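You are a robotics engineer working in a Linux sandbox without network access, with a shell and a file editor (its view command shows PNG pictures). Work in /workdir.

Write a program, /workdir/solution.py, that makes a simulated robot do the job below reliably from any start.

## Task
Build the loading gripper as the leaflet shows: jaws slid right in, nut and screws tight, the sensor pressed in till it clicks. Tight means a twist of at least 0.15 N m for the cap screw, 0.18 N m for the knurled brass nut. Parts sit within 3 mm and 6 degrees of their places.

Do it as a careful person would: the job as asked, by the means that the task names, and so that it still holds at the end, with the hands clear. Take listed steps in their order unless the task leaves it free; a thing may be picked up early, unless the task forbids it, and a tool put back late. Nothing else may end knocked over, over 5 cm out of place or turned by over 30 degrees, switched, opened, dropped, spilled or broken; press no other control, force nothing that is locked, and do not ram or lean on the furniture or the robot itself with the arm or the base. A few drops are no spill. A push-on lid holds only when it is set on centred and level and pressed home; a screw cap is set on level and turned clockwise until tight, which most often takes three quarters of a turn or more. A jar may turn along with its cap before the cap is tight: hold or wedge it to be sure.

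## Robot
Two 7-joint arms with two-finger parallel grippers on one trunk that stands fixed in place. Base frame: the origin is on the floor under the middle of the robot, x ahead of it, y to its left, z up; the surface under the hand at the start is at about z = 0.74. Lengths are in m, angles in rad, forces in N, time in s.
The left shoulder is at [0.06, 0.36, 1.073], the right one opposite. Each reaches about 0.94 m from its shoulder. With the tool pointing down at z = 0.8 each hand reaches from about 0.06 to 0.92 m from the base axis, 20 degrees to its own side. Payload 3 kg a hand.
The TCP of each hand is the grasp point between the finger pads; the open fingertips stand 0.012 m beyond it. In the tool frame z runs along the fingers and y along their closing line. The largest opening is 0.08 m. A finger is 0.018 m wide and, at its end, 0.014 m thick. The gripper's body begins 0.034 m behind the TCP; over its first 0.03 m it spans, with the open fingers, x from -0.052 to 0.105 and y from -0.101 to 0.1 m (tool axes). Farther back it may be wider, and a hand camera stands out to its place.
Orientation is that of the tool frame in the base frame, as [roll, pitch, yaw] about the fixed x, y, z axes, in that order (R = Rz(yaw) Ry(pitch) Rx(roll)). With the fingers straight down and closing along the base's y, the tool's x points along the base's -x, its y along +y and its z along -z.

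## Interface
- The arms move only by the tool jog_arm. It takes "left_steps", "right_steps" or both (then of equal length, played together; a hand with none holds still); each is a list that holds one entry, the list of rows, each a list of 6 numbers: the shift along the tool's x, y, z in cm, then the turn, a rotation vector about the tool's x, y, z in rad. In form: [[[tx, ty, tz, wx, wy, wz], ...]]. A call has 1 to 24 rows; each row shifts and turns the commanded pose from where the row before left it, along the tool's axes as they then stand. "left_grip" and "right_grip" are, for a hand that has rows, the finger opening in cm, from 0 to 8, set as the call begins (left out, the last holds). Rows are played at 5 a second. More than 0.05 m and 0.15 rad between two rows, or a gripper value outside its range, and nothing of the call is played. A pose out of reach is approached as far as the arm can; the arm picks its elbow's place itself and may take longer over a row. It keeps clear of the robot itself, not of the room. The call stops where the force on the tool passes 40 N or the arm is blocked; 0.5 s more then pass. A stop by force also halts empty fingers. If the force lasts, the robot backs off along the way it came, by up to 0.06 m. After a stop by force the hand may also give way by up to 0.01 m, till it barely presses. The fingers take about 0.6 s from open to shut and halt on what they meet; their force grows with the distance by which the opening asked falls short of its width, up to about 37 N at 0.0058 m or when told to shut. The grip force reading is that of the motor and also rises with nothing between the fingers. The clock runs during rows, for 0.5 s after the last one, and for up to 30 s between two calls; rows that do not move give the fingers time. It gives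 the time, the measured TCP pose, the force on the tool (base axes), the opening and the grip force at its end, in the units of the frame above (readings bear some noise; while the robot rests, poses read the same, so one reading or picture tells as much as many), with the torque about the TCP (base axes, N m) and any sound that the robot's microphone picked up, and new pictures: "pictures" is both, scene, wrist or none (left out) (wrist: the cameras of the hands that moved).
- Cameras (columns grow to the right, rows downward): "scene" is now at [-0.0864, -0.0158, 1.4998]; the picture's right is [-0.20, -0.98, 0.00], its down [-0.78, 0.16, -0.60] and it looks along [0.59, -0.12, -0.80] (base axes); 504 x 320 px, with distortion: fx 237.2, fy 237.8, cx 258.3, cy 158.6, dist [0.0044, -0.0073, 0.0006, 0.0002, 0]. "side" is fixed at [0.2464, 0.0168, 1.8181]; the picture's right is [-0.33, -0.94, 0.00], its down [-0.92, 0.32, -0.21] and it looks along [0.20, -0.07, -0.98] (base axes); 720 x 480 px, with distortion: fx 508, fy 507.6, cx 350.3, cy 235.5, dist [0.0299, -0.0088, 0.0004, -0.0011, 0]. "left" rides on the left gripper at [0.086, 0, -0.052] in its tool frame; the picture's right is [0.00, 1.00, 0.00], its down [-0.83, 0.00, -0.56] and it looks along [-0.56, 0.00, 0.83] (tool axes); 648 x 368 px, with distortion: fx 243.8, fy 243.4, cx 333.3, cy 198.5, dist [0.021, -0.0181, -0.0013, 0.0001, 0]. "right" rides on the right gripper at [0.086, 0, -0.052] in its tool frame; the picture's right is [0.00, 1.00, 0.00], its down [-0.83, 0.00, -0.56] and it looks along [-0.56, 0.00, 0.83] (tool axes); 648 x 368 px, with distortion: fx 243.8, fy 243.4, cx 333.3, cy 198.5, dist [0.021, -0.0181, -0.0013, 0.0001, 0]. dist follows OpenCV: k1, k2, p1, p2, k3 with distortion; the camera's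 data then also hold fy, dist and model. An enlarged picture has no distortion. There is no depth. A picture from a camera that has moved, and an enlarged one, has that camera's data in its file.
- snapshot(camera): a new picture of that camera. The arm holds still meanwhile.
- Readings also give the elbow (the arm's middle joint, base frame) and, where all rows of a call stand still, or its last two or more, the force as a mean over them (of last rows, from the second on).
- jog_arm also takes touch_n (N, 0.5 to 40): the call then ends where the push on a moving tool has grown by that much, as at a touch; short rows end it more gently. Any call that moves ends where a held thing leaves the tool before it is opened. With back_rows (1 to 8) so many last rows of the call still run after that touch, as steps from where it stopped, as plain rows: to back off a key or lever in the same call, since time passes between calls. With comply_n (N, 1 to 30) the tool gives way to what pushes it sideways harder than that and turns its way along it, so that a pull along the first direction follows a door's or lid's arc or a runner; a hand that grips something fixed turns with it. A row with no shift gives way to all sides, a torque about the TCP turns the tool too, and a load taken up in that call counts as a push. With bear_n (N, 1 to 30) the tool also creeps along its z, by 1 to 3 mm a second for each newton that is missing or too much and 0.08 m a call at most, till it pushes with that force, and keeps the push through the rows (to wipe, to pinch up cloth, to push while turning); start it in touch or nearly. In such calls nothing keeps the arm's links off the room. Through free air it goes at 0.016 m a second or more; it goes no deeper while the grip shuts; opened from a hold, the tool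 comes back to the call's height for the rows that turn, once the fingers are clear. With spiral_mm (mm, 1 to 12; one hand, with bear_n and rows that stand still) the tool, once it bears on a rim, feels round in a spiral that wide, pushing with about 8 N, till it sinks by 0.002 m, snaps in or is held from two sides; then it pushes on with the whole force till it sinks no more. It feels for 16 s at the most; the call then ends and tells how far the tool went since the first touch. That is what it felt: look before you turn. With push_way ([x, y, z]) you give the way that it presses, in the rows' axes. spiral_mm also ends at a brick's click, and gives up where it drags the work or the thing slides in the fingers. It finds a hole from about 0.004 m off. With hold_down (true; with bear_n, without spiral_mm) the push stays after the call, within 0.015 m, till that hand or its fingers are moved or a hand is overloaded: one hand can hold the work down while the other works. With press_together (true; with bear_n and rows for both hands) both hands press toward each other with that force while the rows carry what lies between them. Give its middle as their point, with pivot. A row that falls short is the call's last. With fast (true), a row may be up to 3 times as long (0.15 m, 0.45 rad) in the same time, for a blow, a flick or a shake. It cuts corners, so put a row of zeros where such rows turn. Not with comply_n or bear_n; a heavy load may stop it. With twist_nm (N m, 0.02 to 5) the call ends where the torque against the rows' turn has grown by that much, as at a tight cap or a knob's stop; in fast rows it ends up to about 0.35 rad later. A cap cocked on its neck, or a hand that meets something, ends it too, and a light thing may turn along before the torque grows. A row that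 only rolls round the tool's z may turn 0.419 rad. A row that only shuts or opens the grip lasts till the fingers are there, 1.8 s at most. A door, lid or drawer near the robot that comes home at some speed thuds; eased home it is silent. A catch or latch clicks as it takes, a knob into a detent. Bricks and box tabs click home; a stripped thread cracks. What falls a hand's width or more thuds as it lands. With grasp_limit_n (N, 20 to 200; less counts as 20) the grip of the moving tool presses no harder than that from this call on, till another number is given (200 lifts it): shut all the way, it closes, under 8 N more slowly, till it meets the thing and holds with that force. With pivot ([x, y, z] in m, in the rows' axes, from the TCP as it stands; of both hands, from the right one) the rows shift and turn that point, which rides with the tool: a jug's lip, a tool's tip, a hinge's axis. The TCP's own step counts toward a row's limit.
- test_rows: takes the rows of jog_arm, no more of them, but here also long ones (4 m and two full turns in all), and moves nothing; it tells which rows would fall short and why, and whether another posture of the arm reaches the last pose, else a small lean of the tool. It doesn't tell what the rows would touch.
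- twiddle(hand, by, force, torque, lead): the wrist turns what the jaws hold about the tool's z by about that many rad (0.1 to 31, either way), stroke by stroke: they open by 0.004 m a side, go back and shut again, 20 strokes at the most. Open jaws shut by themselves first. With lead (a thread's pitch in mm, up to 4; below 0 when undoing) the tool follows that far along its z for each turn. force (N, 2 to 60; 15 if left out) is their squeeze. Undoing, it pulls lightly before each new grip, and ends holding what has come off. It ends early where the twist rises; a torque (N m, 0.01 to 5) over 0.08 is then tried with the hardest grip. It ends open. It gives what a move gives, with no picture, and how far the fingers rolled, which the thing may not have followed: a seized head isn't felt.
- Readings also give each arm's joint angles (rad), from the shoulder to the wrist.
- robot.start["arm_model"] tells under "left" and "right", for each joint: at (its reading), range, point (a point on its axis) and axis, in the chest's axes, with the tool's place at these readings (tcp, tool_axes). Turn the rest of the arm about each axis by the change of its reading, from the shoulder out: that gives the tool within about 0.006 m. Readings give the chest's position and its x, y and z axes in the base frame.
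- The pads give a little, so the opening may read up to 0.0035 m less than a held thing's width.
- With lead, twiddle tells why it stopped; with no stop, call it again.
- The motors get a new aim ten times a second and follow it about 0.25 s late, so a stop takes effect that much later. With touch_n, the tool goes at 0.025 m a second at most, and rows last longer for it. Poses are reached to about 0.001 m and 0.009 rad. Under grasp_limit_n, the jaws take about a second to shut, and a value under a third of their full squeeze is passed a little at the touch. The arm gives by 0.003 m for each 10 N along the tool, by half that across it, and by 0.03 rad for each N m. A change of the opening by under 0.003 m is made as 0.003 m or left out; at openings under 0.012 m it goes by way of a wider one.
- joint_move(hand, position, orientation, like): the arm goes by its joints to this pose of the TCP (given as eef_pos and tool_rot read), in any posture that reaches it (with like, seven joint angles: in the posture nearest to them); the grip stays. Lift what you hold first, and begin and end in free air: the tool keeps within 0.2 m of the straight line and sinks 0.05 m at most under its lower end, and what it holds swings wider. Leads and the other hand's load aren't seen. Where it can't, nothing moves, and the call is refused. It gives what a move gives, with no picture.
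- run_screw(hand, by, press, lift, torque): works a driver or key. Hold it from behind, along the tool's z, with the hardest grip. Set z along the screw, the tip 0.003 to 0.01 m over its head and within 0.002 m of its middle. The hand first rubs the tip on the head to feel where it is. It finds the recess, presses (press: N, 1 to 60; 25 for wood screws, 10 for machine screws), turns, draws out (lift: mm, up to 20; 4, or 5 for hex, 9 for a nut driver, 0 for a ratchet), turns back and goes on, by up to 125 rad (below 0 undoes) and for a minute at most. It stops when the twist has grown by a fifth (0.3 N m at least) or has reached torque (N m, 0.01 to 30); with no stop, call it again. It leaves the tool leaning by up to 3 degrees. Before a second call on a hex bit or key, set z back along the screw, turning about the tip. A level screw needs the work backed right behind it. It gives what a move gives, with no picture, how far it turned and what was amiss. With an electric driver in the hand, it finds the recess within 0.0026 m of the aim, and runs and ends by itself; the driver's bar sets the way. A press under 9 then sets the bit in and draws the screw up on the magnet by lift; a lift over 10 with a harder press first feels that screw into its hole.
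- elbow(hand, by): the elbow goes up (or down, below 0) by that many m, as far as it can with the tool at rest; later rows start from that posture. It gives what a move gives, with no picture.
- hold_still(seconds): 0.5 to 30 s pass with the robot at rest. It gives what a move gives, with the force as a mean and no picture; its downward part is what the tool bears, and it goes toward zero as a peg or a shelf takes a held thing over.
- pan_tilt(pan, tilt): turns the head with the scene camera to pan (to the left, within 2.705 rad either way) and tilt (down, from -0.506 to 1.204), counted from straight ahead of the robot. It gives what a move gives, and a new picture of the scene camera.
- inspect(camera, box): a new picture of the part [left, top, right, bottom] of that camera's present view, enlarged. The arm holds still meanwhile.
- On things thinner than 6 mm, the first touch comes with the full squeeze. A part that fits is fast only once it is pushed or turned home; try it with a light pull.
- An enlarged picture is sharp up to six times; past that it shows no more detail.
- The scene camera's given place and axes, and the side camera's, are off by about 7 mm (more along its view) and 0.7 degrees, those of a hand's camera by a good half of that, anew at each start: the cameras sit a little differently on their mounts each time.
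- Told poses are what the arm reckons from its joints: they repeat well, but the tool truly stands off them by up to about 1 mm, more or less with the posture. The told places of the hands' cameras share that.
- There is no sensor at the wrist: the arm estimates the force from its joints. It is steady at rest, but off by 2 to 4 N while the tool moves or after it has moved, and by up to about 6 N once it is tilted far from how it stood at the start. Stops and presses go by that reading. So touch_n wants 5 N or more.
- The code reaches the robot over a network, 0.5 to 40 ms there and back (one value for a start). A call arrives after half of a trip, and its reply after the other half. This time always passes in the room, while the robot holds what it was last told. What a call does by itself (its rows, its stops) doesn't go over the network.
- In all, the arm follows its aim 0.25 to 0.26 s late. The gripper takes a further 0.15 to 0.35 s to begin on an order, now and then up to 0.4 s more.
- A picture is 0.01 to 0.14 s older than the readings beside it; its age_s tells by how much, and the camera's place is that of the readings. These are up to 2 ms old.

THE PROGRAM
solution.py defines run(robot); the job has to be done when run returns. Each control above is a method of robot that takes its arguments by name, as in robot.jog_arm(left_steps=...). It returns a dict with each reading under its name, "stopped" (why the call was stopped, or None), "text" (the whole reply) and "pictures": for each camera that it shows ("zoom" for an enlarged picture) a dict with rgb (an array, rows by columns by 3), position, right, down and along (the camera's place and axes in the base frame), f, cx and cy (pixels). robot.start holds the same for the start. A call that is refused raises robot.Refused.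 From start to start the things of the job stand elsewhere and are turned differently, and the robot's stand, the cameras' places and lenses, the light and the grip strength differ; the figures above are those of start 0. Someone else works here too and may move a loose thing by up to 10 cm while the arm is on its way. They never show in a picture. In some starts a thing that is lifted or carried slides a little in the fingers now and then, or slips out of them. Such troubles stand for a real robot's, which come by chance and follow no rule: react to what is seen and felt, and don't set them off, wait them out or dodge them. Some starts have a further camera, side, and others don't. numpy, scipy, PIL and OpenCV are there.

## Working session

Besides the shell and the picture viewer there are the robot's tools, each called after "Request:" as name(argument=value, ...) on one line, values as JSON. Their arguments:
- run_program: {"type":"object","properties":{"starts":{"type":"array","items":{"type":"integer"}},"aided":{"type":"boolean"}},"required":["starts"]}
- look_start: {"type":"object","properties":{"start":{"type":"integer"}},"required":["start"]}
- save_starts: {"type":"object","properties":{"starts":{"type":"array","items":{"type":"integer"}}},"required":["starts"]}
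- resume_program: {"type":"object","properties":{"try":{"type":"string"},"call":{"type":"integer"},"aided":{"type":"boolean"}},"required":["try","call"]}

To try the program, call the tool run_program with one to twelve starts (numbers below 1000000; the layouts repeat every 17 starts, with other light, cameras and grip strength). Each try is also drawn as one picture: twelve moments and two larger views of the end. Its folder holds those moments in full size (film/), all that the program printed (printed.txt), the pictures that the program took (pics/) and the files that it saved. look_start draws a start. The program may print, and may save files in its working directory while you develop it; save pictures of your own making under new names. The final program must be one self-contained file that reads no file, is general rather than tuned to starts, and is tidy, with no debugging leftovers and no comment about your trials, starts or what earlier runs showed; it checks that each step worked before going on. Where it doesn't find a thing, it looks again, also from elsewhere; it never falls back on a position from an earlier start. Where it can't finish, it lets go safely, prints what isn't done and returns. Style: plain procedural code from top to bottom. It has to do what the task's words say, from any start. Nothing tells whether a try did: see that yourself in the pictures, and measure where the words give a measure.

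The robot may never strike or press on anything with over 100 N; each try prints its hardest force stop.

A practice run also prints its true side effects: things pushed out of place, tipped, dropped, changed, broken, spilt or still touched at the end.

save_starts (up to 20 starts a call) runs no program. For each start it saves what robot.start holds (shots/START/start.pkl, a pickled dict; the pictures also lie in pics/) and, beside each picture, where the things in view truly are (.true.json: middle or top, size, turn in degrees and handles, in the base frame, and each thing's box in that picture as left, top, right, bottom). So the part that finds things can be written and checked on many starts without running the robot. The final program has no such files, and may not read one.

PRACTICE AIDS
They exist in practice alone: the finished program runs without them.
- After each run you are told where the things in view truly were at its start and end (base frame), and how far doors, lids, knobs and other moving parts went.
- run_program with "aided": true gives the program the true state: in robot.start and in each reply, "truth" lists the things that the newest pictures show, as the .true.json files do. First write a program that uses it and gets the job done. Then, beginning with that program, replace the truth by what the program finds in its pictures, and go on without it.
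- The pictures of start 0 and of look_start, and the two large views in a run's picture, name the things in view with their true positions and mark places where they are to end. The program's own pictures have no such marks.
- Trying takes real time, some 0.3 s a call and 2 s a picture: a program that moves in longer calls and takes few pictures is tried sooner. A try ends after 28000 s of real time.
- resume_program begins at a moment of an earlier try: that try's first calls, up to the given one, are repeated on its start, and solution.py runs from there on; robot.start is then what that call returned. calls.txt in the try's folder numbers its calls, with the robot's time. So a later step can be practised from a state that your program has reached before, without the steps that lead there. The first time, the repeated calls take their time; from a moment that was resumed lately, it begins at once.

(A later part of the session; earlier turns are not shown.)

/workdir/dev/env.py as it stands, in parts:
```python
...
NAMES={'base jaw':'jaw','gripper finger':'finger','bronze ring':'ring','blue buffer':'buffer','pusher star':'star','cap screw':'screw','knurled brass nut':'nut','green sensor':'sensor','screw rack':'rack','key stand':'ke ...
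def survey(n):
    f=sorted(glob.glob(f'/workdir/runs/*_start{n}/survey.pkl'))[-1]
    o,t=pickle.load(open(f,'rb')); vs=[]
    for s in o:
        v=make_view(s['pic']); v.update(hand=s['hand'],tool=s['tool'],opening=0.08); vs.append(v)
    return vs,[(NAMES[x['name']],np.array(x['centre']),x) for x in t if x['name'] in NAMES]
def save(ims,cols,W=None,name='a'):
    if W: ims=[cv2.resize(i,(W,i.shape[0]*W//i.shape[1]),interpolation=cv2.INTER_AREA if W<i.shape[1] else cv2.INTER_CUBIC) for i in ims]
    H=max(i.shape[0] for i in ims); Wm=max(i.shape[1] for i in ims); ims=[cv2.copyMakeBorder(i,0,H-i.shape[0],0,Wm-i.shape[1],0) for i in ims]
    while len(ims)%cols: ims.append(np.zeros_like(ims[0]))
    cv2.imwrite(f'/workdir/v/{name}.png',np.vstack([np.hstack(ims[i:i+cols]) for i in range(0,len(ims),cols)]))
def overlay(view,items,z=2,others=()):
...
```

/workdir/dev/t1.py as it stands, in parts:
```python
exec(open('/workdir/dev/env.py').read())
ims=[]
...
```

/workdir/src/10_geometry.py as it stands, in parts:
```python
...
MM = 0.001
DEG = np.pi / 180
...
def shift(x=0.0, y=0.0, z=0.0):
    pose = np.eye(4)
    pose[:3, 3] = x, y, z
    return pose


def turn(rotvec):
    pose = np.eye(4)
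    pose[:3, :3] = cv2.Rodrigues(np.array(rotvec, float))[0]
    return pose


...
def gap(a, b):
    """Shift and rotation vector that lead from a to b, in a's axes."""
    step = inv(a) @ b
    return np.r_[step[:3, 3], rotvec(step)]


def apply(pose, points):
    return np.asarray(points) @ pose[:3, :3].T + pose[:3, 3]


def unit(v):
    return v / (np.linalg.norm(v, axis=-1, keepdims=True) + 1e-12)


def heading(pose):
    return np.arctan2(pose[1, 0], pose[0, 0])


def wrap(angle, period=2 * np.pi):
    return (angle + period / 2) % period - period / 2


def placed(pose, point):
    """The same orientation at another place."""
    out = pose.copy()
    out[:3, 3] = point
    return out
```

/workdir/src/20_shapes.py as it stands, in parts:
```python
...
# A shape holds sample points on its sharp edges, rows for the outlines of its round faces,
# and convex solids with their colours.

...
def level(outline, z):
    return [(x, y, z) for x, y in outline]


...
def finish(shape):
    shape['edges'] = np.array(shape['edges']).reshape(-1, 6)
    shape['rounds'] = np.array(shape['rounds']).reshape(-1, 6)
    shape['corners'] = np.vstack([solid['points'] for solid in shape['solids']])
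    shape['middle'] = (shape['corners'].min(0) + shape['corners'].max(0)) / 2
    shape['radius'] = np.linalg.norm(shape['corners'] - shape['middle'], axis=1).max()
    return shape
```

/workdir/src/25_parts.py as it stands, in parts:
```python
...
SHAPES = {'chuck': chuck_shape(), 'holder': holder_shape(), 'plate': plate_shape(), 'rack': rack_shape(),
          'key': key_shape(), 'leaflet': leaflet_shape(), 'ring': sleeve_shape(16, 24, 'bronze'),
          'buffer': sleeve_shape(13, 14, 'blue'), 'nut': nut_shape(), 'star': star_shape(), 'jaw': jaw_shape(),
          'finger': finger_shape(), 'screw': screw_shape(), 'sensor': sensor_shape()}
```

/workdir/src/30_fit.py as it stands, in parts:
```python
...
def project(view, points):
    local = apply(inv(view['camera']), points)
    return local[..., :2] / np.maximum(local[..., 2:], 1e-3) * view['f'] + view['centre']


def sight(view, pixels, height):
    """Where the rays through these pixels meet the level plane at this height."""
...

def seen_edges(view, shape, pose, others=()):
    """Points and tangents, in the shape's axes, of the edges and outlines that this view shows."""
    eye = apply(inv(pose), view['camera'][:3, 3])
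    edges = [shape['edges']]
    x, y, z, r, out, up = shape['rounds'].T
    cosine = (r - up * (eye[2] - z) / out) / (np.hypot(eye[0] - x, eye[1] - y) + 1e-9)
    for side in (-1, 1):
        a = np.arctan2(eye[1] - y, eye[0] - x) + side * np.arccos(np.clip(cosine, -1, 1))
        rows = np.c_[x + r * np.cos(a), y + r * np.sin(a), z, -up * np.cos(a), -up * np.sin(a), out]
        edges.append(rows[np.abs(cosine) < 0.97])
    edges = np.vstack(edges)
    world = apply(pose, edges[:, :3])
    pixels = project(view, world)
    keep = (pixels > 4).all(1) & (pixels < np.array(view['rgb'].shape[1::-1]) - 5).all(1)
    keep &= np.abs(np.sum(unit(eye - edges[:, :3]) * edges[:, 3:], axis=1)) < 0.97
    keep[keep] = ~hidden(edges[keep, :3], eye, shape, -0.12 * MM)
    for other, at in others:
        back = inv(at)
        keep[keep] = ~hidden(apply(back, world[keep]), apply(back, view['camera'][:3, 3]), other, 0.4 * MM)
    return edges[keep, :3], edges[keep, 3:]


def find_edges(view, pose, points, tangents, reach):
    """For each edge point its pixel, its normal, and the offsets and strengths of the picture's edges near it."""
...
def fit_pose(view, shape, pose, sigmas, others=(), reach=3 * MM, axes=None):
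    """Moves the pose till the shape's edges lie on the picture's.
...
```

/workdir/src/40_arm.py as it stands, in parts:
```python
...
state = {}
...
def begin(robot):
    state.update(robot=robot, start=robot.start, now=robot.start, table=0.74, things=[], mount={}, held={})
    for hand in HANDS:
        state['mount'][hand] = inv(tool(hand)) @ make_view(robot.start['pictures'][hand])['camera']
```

View /workdir/v/a.png

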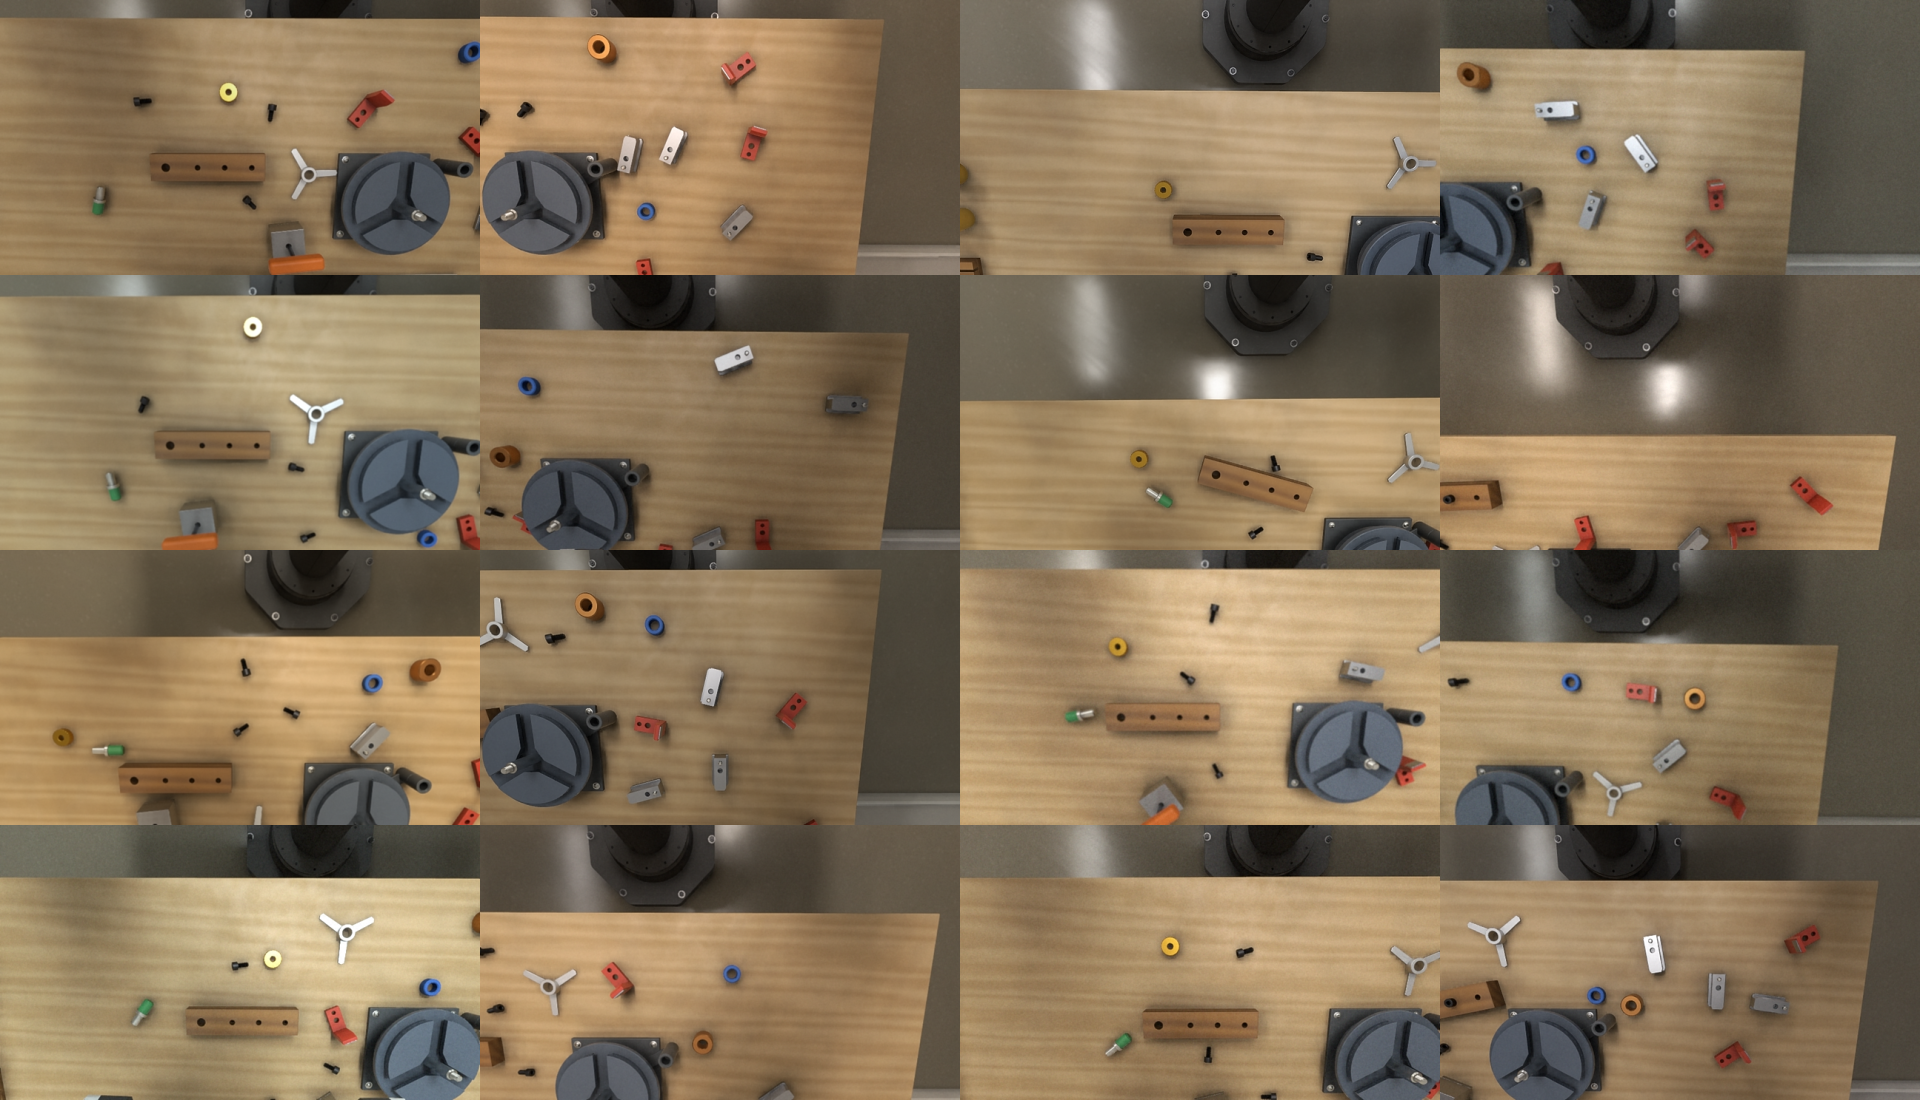

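```bash
cd /workdir && cat > dev/t2.py <<'EOF'
exec(open('/workdir/dev/env.py').read())
def tones(view):
    logs=np.log(cv2.GaussianBlur(np.float32(view['rgb']),(0,0),0.8)+6)
    t=np.dstack([logs[...,0]-logs[...,1],logs[...,2]-logs[...,1],logs[...,1]])
    f=t[::3,::3].reshape(-1,3)
    wood=(np.abs(f[:,0]-0.17)<0.12)&(np.abs(f[:,1]+0.26)<0.14)&(f[:,2]>4.2)
    return t-np.median(f[wood],0),np.median(f[wood],0)
def mask(view,shape,pose,colour):
    m=np.zeros(view['rgb'].shape[:2],np.uint8)
    ss=sorted(shape['solids'],key=lambda s:-np.linalg.norm(apply(pose,s['points'].mean(0))-view['camera'][:3,3]))
    for s in ss: cv2.fillConvexPoly(m,cv2.convexHull(np.int32(project(view,apply(pose,s['points']))*8)),int(s['colour']==colour),8,3)
    return cv2.erode(m,np.ones((3,3)))>0
data={}
for n in range(17):
    vs,tr=survey(n)
    for v in vs:
        T,med=tones(v); data.setdefault('all',[]).append(T[::9,::9].reshape(-1,3))
        for name,c,x in tr:
            u=project(v,c)
            if not(30<u[0]<618 and 30<u[1]<340): continue
            sh=SHAPES[name]; best=(0,None)
            tilt=np.eye(4) if x['tilt']<20 else turn([0,x['tilt']*DEG,0])
            for yaw in ([0] if name in('ring','buffer','nut') else np.arange(0,360,20) if x['tilt']>20 else [x['yaw'],x['yaw']+180]):
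                p=shift(*c)@turn([0,0,yaw*DEG])@tilt@shift(*-sh['middle'])
                if name=='key': p=placed(p,[c[0],c[1],.74])
                p,s=fit_pose(v,sh,p,[5*MM,5*MM,1*MM,.01,.01,.2],reach=5*MM,axes=shift(*c))
                if s>best[0]: best=(s,p,yaw)
            data.setdefault('share',[]).append((name,best[0]))
            if best[0]>0.55:
                for col in {s['colour'] for s in sh['solids']}:
                    px=T[mask(v,sh,best[1],col)]
                    if len(px): data.setdefault(name+'-'+col,[]).append(px[np.random.choice(len(px),40)])
for k in NAMES.values(): print(k,np.percentile([s for n,s in data['share'] if n==k],[0,10,50,100]))
del data['share']
ims=[]
for k,v in sorted(data.items()):
    P=np.vstack(v); im=np.full((300,600,3),255,np.uint8)
    for j,(a,b) in enumerate(((0,1),(2,1))):
        for g in np.arange(-2,2.1,.5):
            cv2.line(im,(int(300*j+150+g*(100 if j==0 else 60)),0),(int(300*j+150+g*(100 if j==0 else 60)),300),(220,220,220) if g else (150,150,150),1) if abs(g*(100 if j==0 else 60))<150 else 0
            cv2.line(im,(300*j,int(150-g*100)),(300*j+299,int(150-g*100)),(220,220,220) if g else (150,150,150),1)
        x=np.clip(300*j+150+P[:,a]*(100 if j==0 else 60),300*j,300*j+299).astype(int); y=np.clip(150-P[:,b]*100,0,299).astype(int)
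        im[y,x]=(0,0,200)
    cv2.putText(im,k,(3,14),0,.5,(0,0,0)); ims.append(im)
    print(k,np.percentile(P,[5,25,50,75,95],axis=0).T.round(2).tolist())
save(ims,3)
EOF
time python3 dev/t2.py
```

```text
jaw [0.43  0.599 0.742 0.99 ]
finger [0.519 0.574 0.782 0.997]
ring [0.357 0.465 0.857 0.992]
buffer [0.482 0.534 0.674 0.96 ]
star [0.361 0.405 0.467 0.541]
screw [0.627 0.725 0.886 1.   ]
nut [0.371 0.492 1.    1.   ]
sensor [0.606 0.644 0.797 0.93 ]
rack [0.463 0.572 0.95  1.   ]
key [0.476 0.567 0.764 0.977]
all [[-0.22, -0.09, -0.01, 0.01, 0.04], [-0.05, -0.01, 0.01, 0.13, 0.36], [-0.78, -0.26, -0.03, 0.12, 0.4]]
buffer-blue [[-0.61, -0.54, -0.48, -0.34, -0.02], [0.11, 0.63, 0.72, 0.76, 0.82], [-1.1, -0.6, -0.32, -0.18, -0.03]]
finger-red [[0.06, 0.47, 0.58, 0.67, 0.83], [-0.09, 0.0, 0.08, 0.12, 0.17], [-1.2, -0.84, -0.63, -0.41, -0.16]]
finger-steel [[-0.03, 0.02, 0.15, 0.55, 0.81], [-0.05, 0.02, 0.11, 0.19, 0.25], [-0.83, -0.48, -0.32, -0.02, 0.24]]
jaw-steel [[-0.17, -0.16, -0.14, -0.12, -0.0], [0.03, 0.23, 0.26, 0.28, 0.3], [-0.56, -0.21, 0.03, 0.3, 0.66]]
key-black [[-0.16, -0.14, -0.1, 0.27, 0.44], [-0.41, -0.06, 0.28, 0.29, 0.3], [-1.39, -0.77, -0.54, -0.28, -0.22]]
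key-orange [[0.19, 0.39, 0.41, 0.43, 0.46], [-0.46, -0.4, -0.36, -0.28, -0.08], [-0.46, -0.31, -0.18, -0.11, -0.04]]
key-steel [[-0.17, -0.16, -0.14, -0.12, 0.01], [0.0, 0.25, 0.28, 0.29, 0.3], [-0.54, -0.22, -0.09, 0.14, 0.29]]
nut-brass [[-0.14, -0.03, 0.07, 0.11, 0.16], [-0.8, -0.71, -0.59, -0.22, -0.0], [-0.81, -0.3, -0.11, 0.36, 0.65]]
rack-wood [[0.07, 0.1, 0.13, 0.14, 0.2], [-0.21, -0.12, -0.08, -0.05, 0.01], [-0.9, -0.46, -0.33, -0.2, -0.07]]
ring-bronze [[-0.07, 0.15, 0.21, 0.24, 0.36], [-0.52, -0.31, -0.26, -0.19, -0.0], [-1.08, -0.59, -0.28, 0.06, 0.53]]
screw-black [[-0.14, -0.08, -0.02, 0.01, 0.06], [-0.05, 0.02, 0.08, 0.21, 0.3], [-2.03, -1.42, -1.07, -0.62, -0.0]]
sensor-green [[-0.75, -0.69, -0.43, -0.07, 0.01], [-0.17, -0.14, -0.07, 0.05, 0.22], [-0.59, -0.26, -0.16, -0.04, 0.11]]
sensor-steel [[-0.77, -0.2, -0.13, -0.06, 0.01], [-0.17, -0.03, 0.1, 0.2, 0.26], [-0.53, -0.25, -0.11, 0.05, 0.43]]
real	0m14.281s
user	0m14.126s
sys	0m0.206s
```

View /workdir/v/a.png

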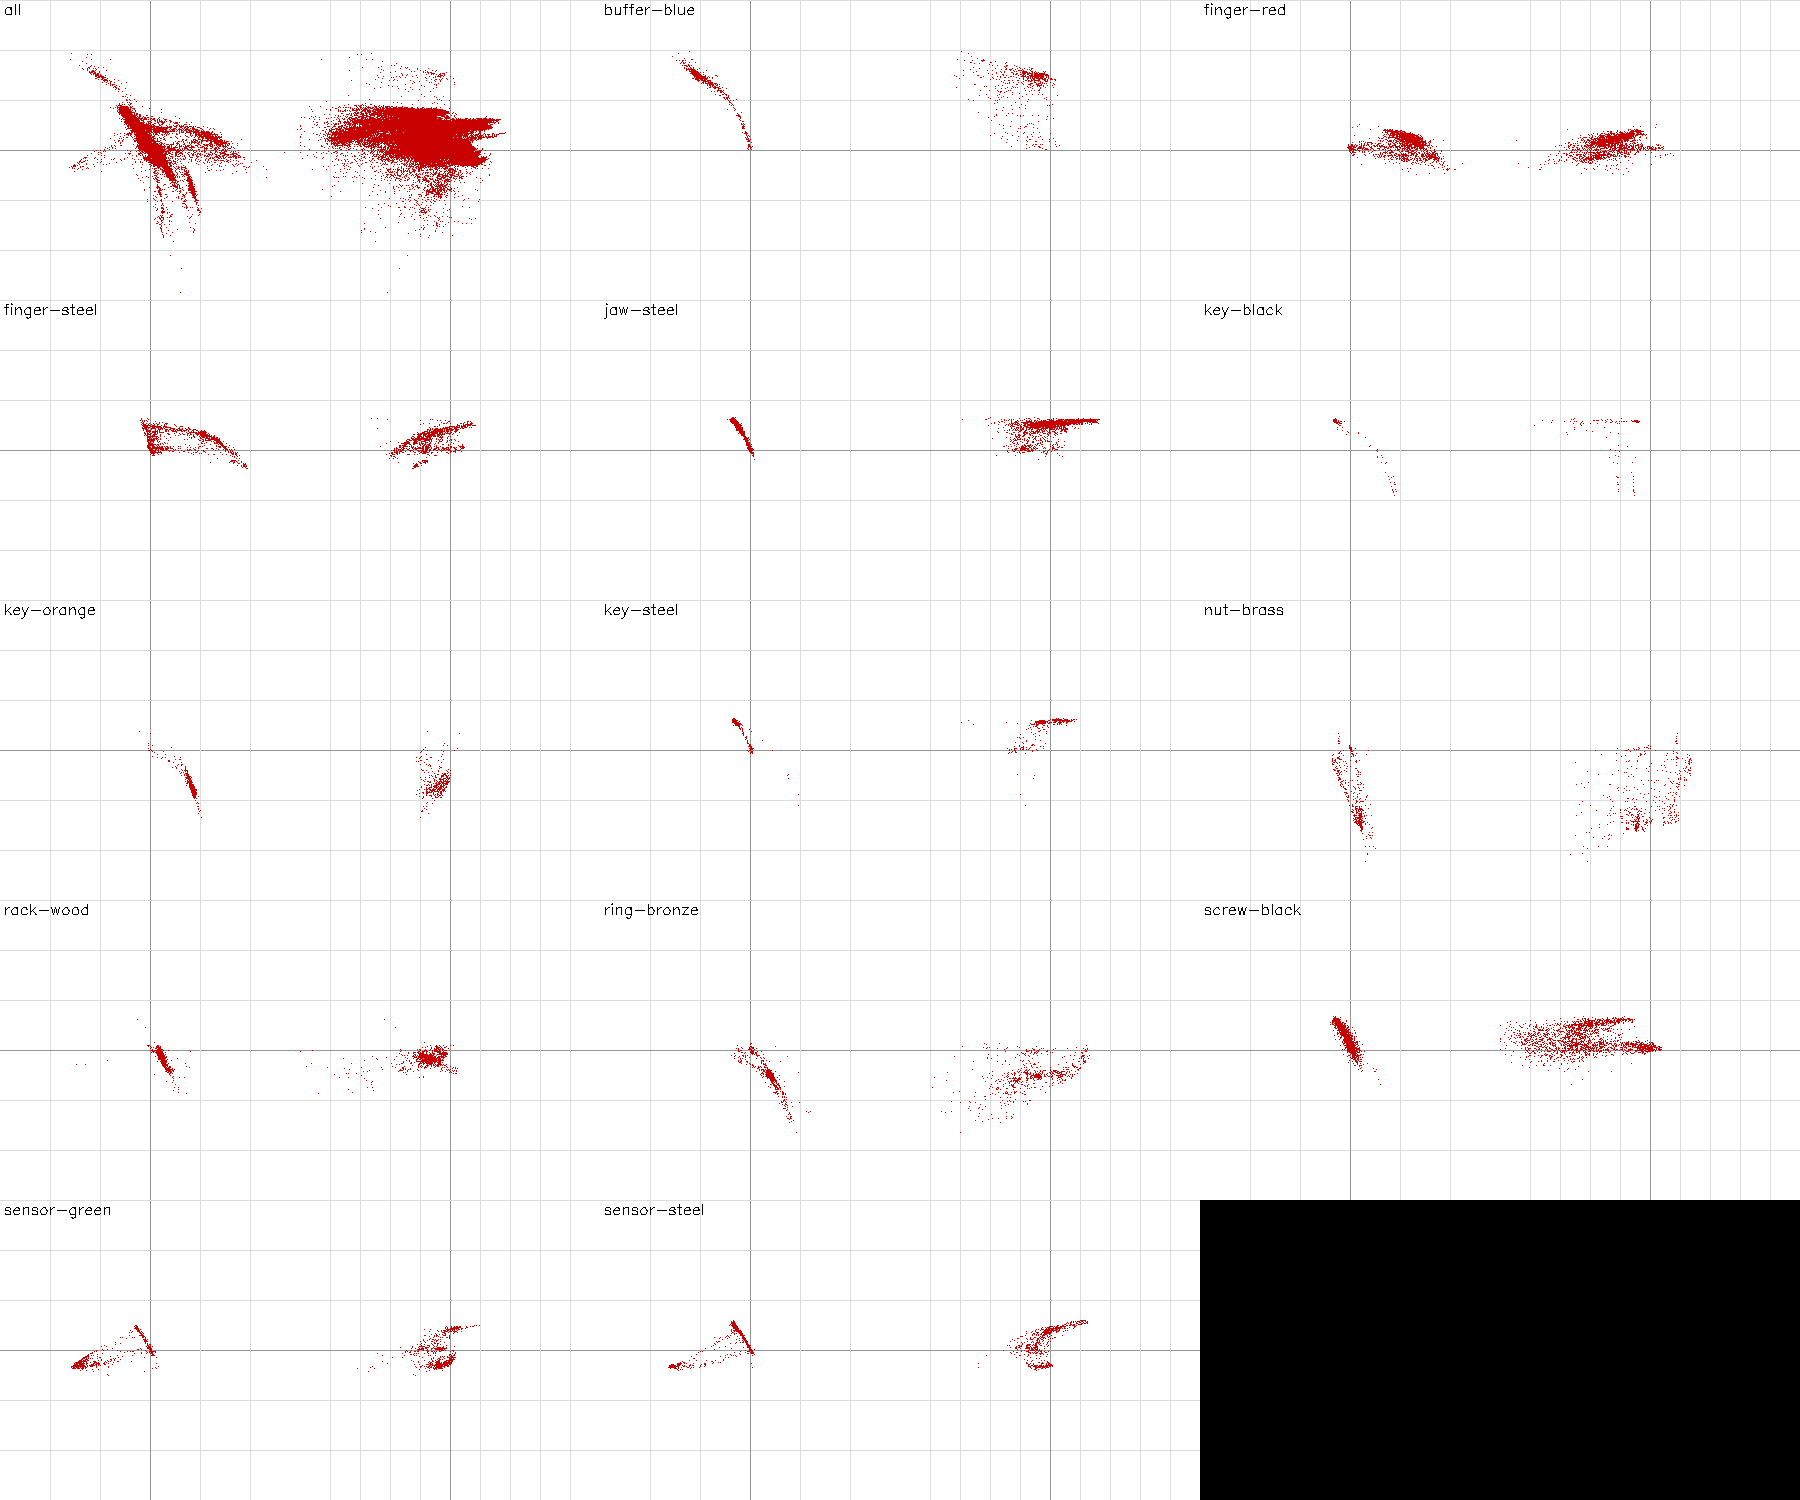

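```bash
cd /workdir && cat > src/35_find.py <<'EOF'


# ---------------------------------------------------------------- finding things in a picture

# Hue (degrees) and strength of each colour, counted from the table's wood, and its lightness.
COLOURS = {'table': (0, 360, 0, 0.07, -1.0, 9), 'red': (-18, 60, 0.25, 9, -9, 9), 'orange': (-55, -25, 0.38, 9, -9, 9),
           'bronze': (-170, -30, 0.14, 9, -9, 9), 'brass': (-170, -62, 0.12, 9, -9, 9), 'wood': (-55, -5, 0.08, 0.35, -9, 9),
           'green': (165, 205, 0.3, 9, -9, 9), 'blue': (105, 145, 0.62, 9, -9, 9), 'slate': (105, 140, 0.34, 0.62, -9, 9),
           'steel': (100, 140, 0.13, 0.38, -0.9, 9), 'paper': (95, 145, 0.12, 0.36, -0.1, 9), 'black': (0, 360, 0, 0.45, -9, -0.75)}
# For each kind of loose thing: how many there are, the colour that gives it away, and the turn that leaves it the same.
KINDS = {'rack': (1, 'wood', 360), 'key': (1, 'orange', 180), 'finger': (3, 'red', 360), 'buffer': (1, 'blue', 0),
         'sensor': (1, 'green', 0), 'ring': (1, 'bronze', 0), 'nut': (1, 'brass', 0), 'star': (1, 'steel', 120),
         'jaw': (3, 'steel', 360), 'screw': (3, 'black', 0)}
# The faces on which each kind can lie, as directions in its own axes; the usual one comes first.
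FACES = {'rack': [-Z], 'key': [-Z], 'finger': [-Z, Y, -Y, -X, (0.7, 0, 0.71)], 'buffer': [-Z, X], 'ring': [-Z, X],
         'nut': [-Z, X], 'star': [-Z, Z], 'jaw': [-Z, (0, 1, 0.18), (0, -1, 0.18), X, (-0.15, 0, 1)],
         'sensor': [(1, 0, 0.086), (1, 0, -0.178), Z], 'screw': [(1, 0, -0.166), Z]}


def resting(kind, face):
    """The thing's pose when it lies on that face with its middle over the origin."""
    face, shape = unit(np.array(face, float)), SHAPES[kind]
    axis = np.cross(face, -Z)
    pose = turn((unit(axis) if axis.any() else X) * np.arccos(-face[2]))
    middle = apply(pose, shape['middle'])
    return shift(-middle[0], -middle[1], -apply(pose, shape['corners'])[:, 2].min()) @ pose


def colour_masks(view):
    """Which pixels have each of the colours. A picture without table in it takes the wood's tone from the last one."""
    if 'masks' not in view:
        logs = np.log(cv2.GaussianBlur(np.float32(view['rgb']), (0, 0), 0.9) + 6)
        tones = np.dstack([logs[..., 0] - logs[..., 1], logs[..., 2] - logs[..., 1], logs[..., 1]])
        some = tones[::3, ::3].reshape(-1, 3)
        tone = state['wood'].get(view['hand'], np.array([0.17, -0.26, 4.8]))
        for spread in (0.04, 0.03) if view['hand'] in state['wood'] else (0.12, 0.06, 0.03):
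            wood = (np.abs(some[:, :2] - tone[:2]) < spread).all(1) & (some[:, 2] > 4.0)
            if wood.mean() > 0.1:
                tone = state['wood'][view['hand']] = np.median(some[wood], 0)
        red, blue, light = (tones - np.float32(tone)).transpose(2, 0, 1)
        strength, hue = cv2.cartToPolar(red.copy(), blue.copy(), angleInDegrees=True)
        view['masks'] = {name: ((hue - h0) % 360 <= h1 - h0) & (s0 <= strength) & (strength < s1) & (l0 < light) & (light < l1)
                         for name, (h0, h1, s0, s1, l0, l1) in COLOURS.items()}
    return view['masks']


def scale_at(view, point):
    """Pixels to a metre."""
    return view['f'] / np.linalg.norm(view['camera'][:3, 3] - point)


def look_up(image, pixels, outside=0):
    u, v = np.moveaxis(np.rint(pixels).astype(int), -1, 0)
    inside = (u >= 0) & (v >= 0) & (u < image.shape[1]) & (v < image.shape[0])
    return np.where(inside, image[np.where(inside, v, 0), np.where(inside, u, 0)], outside)


def silhouette(view, things, grow=0.0):
    mask = np.zeros(view['rgb'].shape[:2], np.uint8)
    for shape, pose in things:
        for solid in shape['solids']:
            outline = cv2.convexHull(np.int32(np.clip(project(view, apply(pose, solid['points'])), -9000, 9000)))
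            cv2.fillConvexPoly(mask, outline, 1)
            cv2.polylines(mask, [outline], True, 1, 1 + int(2 * grow * scale_at(view, pose[:3, 3])))
    return mask > 0


def colour_share(view, shape, pose, offsets=np.zeros((1, 2))):
    """The share of the shape that has its right colours, for each offset in the picture."""
    masks, total = colour_masks(view), 0
    for colour, points in shape['filling'].items():
        total = total + look_up(masks[colour], project(view, apply(pose, points)) + offsets[:, None]).sum(1)
    return total / sum(len(points) for points in shape['filling'].values())


def edge_share(view, shape, pose, others=()):
    """How well the picture's edges lie on the shape's, from 0 to 1."""
    points, tangents = seen_edges(view, shape, pose, others)
    if len(points) < 12:
        return 0.0
    spread = max(0.9, 0.25 * MM * scale_at(view, pose[:3, 3]))
    offsets, strengths = find_edges(view, pose, points, tangents, 2 * spread + 1)[2:]
    return np.mean((np.minimum(strengths / 3, 1) * np.exp(-0.5 * (offsets / spread) ** 2)).max(1))


def likeness(view, shape, pose, others=()):
    """How well the shape at that pose accounts for the picture, from 0 to 1."""
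    return edge_share(view, shape, pose, others) * np.sqrt(min(1, colour_share(view, shape, pose)[0] / 0.7))


def edge_maps(view, blur):
    """The strength of the picture's edges across each of eight directions, spread by that many pixels."""
    blur = int(round(blur))
    if ('edges', blur) not in view:
        dx, dy = (cv2.Sobel(view['smooth'], cv2.CV_32F, *order) / 8 for order in ((1, 0), (0, 1)))
        xx, xy, yy = (dx * dx).sum(2), (dx * dy).sum(2), (dy * dy).sum(2)
        strength = np.clip(np.sqrt(xx + yy) / view['noise'] / 6 - 0.2, 0, 1)
        double = np.arctan2(2 * xy, xx - yy)
        maps = [strength * np.maximum(np.cos(double - k * np.pi / 4), 0) ** 2 for k in range(8)]
        view['edges', blur] = np.stack([cv2.blur(cv2.dilate(np.float32(m), np.ones((blur, blur))), (3, 3)) for m in maps])
    return view['edges', blur]


def scan(view, shape, pose, reach):
    """Slides the shape over the picture, up to reach (m) and on its level. Returns the best score and pose."""
    middle = apply(pose, shape['middle'])
    step = max(1.5 * MM, reach / 14) * scale_at(view, middle)
    line = np.arange(-14, 15) * step
    line = line[np.abs(line) <= reach * scale_at(view, middle) + 1]
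    offsets = np.stack(np.meshgrid(line, line), -1).reshape(-1, 2)
    colours = colour_share(view, shape, pose, offsets)
    offsets, colours = offsets[colours >= 0.5 * colours.max()], colours[colours >= 0.5 * colours.max()]
    points, tangents = seen_edges(view, shape, pose, thin=100)
    if len(points) < 12:
        return 0.0, pose
    pixels = project(view, apply(pose, points))
    along = project(view, apply(pose, points + 1e-4 * tangents)) - pixels
    ways = np.rint(np.arctan2(-along[:, 0], along[:, 1]) * 8 / np.pi).astype(int) % 8
    maps = edge_maps(view, max(step, 2))
    u, v = np.moveaxis(np.clip(np.rint(pixels + offsets[:, None]).astype(int), 0, [maps.shape[2] - 1, maps.shape[1] - 1]), -1, 0)
    scores = maps[ways, v, u].mean(1) + 0.4 * colours
    moved = sight(view, project(view, middle) + offsets[scores.argmax()], middle[2]) - middle
    return scores.max(), shift(*moved) @ pose


def settle(view, shape, pose, others=(), reach=3 * MM):
    """Fits a thing that lies on a level face."""
    axes = shift(*apply(pose, shape['middle']))
    return fit_pose(view, shape, pose, [8 * MM, 8 * MM, 0.3 * MM, 0.003, 0.003, 0.3], others, reach, axes)[0]


def match(view, kind, pixel, faces, others=(), ground=None):
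    """The pose of a thing of this kind that best explains the picture round that pixel, and its likeness."""
    shape, tried = SHAPES[kind], []
    ground = state['table'] if ground is None else ground
    for face in faces:
        rest = resting(kind, face)
        point = sight(view, pixel, ground + apply(rest, shape['filling'][KINDS[kind][1]])[:, 2].mean())
        period = KINDS[kind][2] if abs(rest[2, 2]) > 0.999 else 360
        for yaw in np.arange(0, max(period, 1), min(15, 0.4 / shape['radius'])):
            pose = shift(point[0], point[1], ground) @ turn(Z * yaw * DEG) @ rest
            tried.append(scan(view, shape, pose, 0.8 * shape['radius']))
    tried.sort(key=lambda pair: -pair[0])
    picked = []
    for score, pose in tried:
        if len(picked) < 4 and score > 0.8 * tried[0][0] and all(np.linalg.norm(gap(pose, p)[3:]) > 0.4 for p in picked):
            picked.append(pose)
    poses = [settle(view, shape, settle(view, shape, pose, others, 4 * MM), others, 2 * MM) for pose in picked]
    return max(((likeness(view, shape, pose, others), pose) for pose in poses), key=lambda pair: pair[0], default=(0.0, None))


def spots(view, kind, known):
    """Middles of the patches of this kind's colour that lie on the table and aren't known things, the thickest first."""
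    masks, shape = colour_masks(view), SHAPES[kind]
    mask = np.uint8(masks[KINDS[kind][1]] & ~silhouette(view, known, 1.5 * MM))
    depth = cv2.distanceTransform(cv2.morphologyEx(mask, cv2.MORPH_CLOSE, np.ones((3, 3))), cv2.DIST_L2, 3)
    ring = np.c_[np.cos(np.arange(24) * np.pi / 12), np.sin(np.arange(24) * np.pi / 12)]
    for _ in range(60):
        thickness, pixel = cv2.minMaxLoc(depth)[1::2]
        scale = scale_at(view, sight(view, pixel, state['table']))
        if thickness < max(1.4, 1.2 * MM * scale):
            return
        around = np.concatenate([pixel + ring * (shape['radius'] + more) * scale for more in (6 * MM, 14 * MM)])
        if thickness < shape['radius'] * scale and look_up(masks['table'] | masks['wood'], around, 0.4).mean() > 0.3:
            yield np.array(pixel, float)
        cv2.circle(depth, pixel, int(max(0.9 * shape['radius'] * scale, 2 * thickness)), 0, -1)
EOF
python3 - <<'EOF'
import re
s=open('/workdir/src/20_shapes.py').read()
s=s.replace("""    shape['radius'] = np.linalg.norm(shape['corners'] - shape['middle'], axis=1).max()
    return shape
""","""    shape['radius'] = np.linalg.norm(shape['corners'] - shape['middle'], axis=1).max()
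    cloud = np.random.default_rng(0).uniform(shape['corners'].min(0), shape['corners'].max(0), (3000, 3))
    colours = np.full(len(cloud), '', object)
    for solid in shape['solids']:
        colours[(cloud @ solid['planes'][:, :3].T + solid['planes'][:, 3]).max(1) < 0] = solid['colour']
    cloud, colours = cloud[colours != ''][:60], colours[colours != ''][:60]
    shape['filling'] = {colour: cloud[colours == colour] for colour in sorted(set(colours))}
    return shape
""")
s=s.replace("""# and convex solids with their colours.""","""# convex solids with their colours, and a filling of points inside them.""")
open('/workdir/src/20_shapes.py','w').write(s)
s=open('/workdir/src/30_fit.py').read()
s=s.replace("def seen_edges(view, shape, pose, others=()):","def seen_edges(view, shape, pose, others=(), thin=None):")
s=s.replace("""    edges = np.vstack(edges)
""","""    edges = np.vstack(edges)
    edges = edges[::max(1, len(edges) // (2 * thin))] if thin else edges
""")
open('/workdir/src/30_fit.py','w').write(s)
s=open('/workdir/src/40_arm.py').read()
s=s.replace("things=[], mount={}, held={})","things=[], mount={}, held={}, wood={})")
open('/workdir/src/40_arm.py','w').write(s)
EOF
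cat > dev/t3.py <<'EOF'
exec(open('/workdir/dev/env.py').read())
res={}; bad=[]; T={}
for n in map(int,sys.argv[1:]):
    vs,tr=survey(n); state.update(table=.74,wood={}); ims=[]
    for v in vs:
        known=[]
        for kind in KINDS:
            t0=time.time()
            for px in spots(v,kind,known):
                if silhouette(v,known)[int(px[1]),int(px[0])]: continue
                s,p=match(v,kind,px,FACES[kind][:2 if kind=='sensor' else 1],known)
                if p is None: continue
                c=apply(p,SHAPES[kind]['middle'])
                d=[(np.linalg.norm((c-cc)[:2]),x) for k,cc,x in tr if k==kind]
                d,x=min(d,key=lambda a:a[0]) if d else (1,None)
                ok=d<(0.018 if kind=='star' else 0.009)
                yaw=wrap(heading(p)/DEG-x['yaw'],360) if ok else 0
                res.setdefault((kind,bool(ok)),[]).append((round(s,2),n,int(yaw)) if kind in('jaw','finger','rack') else (round(s,2),n))
                if s>0.45: known.append((SHAPES[kind],p))
            T[kind]=T.get(kind,0)+time.time()-t0
        ims.append(overlay(v,known))
save(ims,2,950)
for k in sorted(res):
    r=sorted(res[k]); print(k,len(r),[tuple(map(float,a)) for a in (r[:7]+r[-1:] if k[1] else r[-6:])])
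print({k:round(t,1) for k,t in T.items()})
EOF
time python3 dev/t3.py 1 2 4 8 10 0
```

```text
('buffer', True) 10 [(0.51, 1.0), (0.67, 2.0), (0.73, 0.0), (0.73, 4.0), (0.74, 1.0), (0.77, 8.0), (0.78, 2.0), (0.79, 10.0)]
('finger', False) 16 [(0.42, 0.0, 0.0), (0.5, 10.0, 0.0), (0.58, 0.0, 0.0), (0.67, 4.0, 0.0), (0.67, 8.0, 0.0), (0.8, 4.0, 0.0)]
('finger', True) 31 [(0.36, 10.0, -87.0), (0.63, 4.0, 0.0), (0.66, 2.0, -1.0), (0.66, 4.0, 0.0), (0.69, 10.0, 0.0), (0.7, 1.0, 0.0), (0.72, 1.0, 0.0), (0.9, 2.0, 0.0)]
('jaw', False) 316 [(0.57, 10.0, 0.0), (0.58, 2.0, 0.0), (0.58, 4.0, 0.0), (0.6, 1.0, 0.0), (0.64, 10.0, 0.0), (0.69, 4.0, 0.0)]
('jaw', True) 39 [(0.18, 1.0, 162.0), (0.39, 2.0, 169.0), (0.43, 0.0, -7.0), (0.43, 4.0, -5.0), (0.43, 4.0, -4.0), (0.44, 8.0, 177.0), (0.48, 8.0, 0.0), (0.9, 4.0, 0.0)]
('key', False) 17 [(0.24, 1.0), (0.25, 8.0), (0.33, 8.0), (0.58, 8.0), (0.75, 1.0), (0.75, 1.0)]
('key', True) 5 [(0.55, 0.0), (0.63, 10.0), (0.66, 4.0), (0.68, 2.0), (0.7, 4.0), (0.7, 4.0)]
('nut', False) 32 [(0.18, 8.0), (0.19, 8.0), (0.24, 8.0), (0.25, 8.0), (0.35, 8.0), (0.39, 8.0)]
('nut', True) 1 [(0.92, 1.0), (0.92, 1.0)]
('rack', False) 105 [(0.32, 8.0, 0.0), (0.36, 8.0, 0.0), (0.37, 8.0, 0.0), (0.47, 4.0, 0.0), (0.48, 8.0, 0.0), (0.58, 8.0, 0.0)]
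('rack', True) 11 [(0.33, 8.0, -177.0), (0.4, 10.0, 0.0), (0.6, 10.0, 179.0), (0.72, 8.0, 0.0), (0.75, 8.0, 0.0), (0.78, 0.0, 0.0), (0.84, 2.0, 0.0), (0.95, 8.0, 0.0)]
('ring', False) 79 [(0.4, 8.0), (0.41, 4.0), (0.48, 0.0), (0.48, 8.0), (0.5, 8.0), (0.54, 8.0)]
('ring', True) 8 [(0.33, 2.0), (0.38, 0.0), (0.4, 0.0), (0.4, 0.0), (0.58, 1.0), (0.76, 4.0), (0.77, 1.0), (0.78, 0.0)]
('screw', False) 222 [(0.68, 1.0), (0.68, 4.0), (0.68, 8.0), (0.68, 10.0), (0.7, 2.0), (0.78, 2.0)]
('screw', True) 21 [(0.66, 10.0), (0.71, 10.0), (0.74, 2.0), (0.74, 4.0), (0.75, 0.0), (0.75, 2.0), (0.78, 2.0), (0.86, 1.0)]
('sensor', False) 3 [(0.36, 2.0), (0.37, 1.0), (0.39, 10.0)]
('sensor', True) 7 [(0.51, 0.0), (0.61, 4.0), (0.66, 1.0), (0.71, 0.0), (0.72, 4.0), (0.72, 10.0), (0.81, 1.0), (0.81, 1.0)]
('star', False) 342 [(0.49, 10.0), (0.5, 10.0), (0.52, 10.0), (0.54, 2.0), (0.56, 1.0), (0.56, 4.0)]
('star', True) 8 [(0.27, 1.0), (0.41, 10.0), (0.47, 1.0), (0.79, 10.0), (0.8, 10.0), (0.88, 1.0), (0.92, 2.0), (0.93, 0.0)]
{'rack': 29.8, 'key': 2.4, 'finger': 5.4, 'buffer': 0.2, 'sensor': 1.7, 'ring': 1.6, 'nut': 0.4, 'star': 25.6, 'jaw': 45.4, 'screw': 18.6}
real	2m13.105s
user	2m12.487s
sys	0m0.513s
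```

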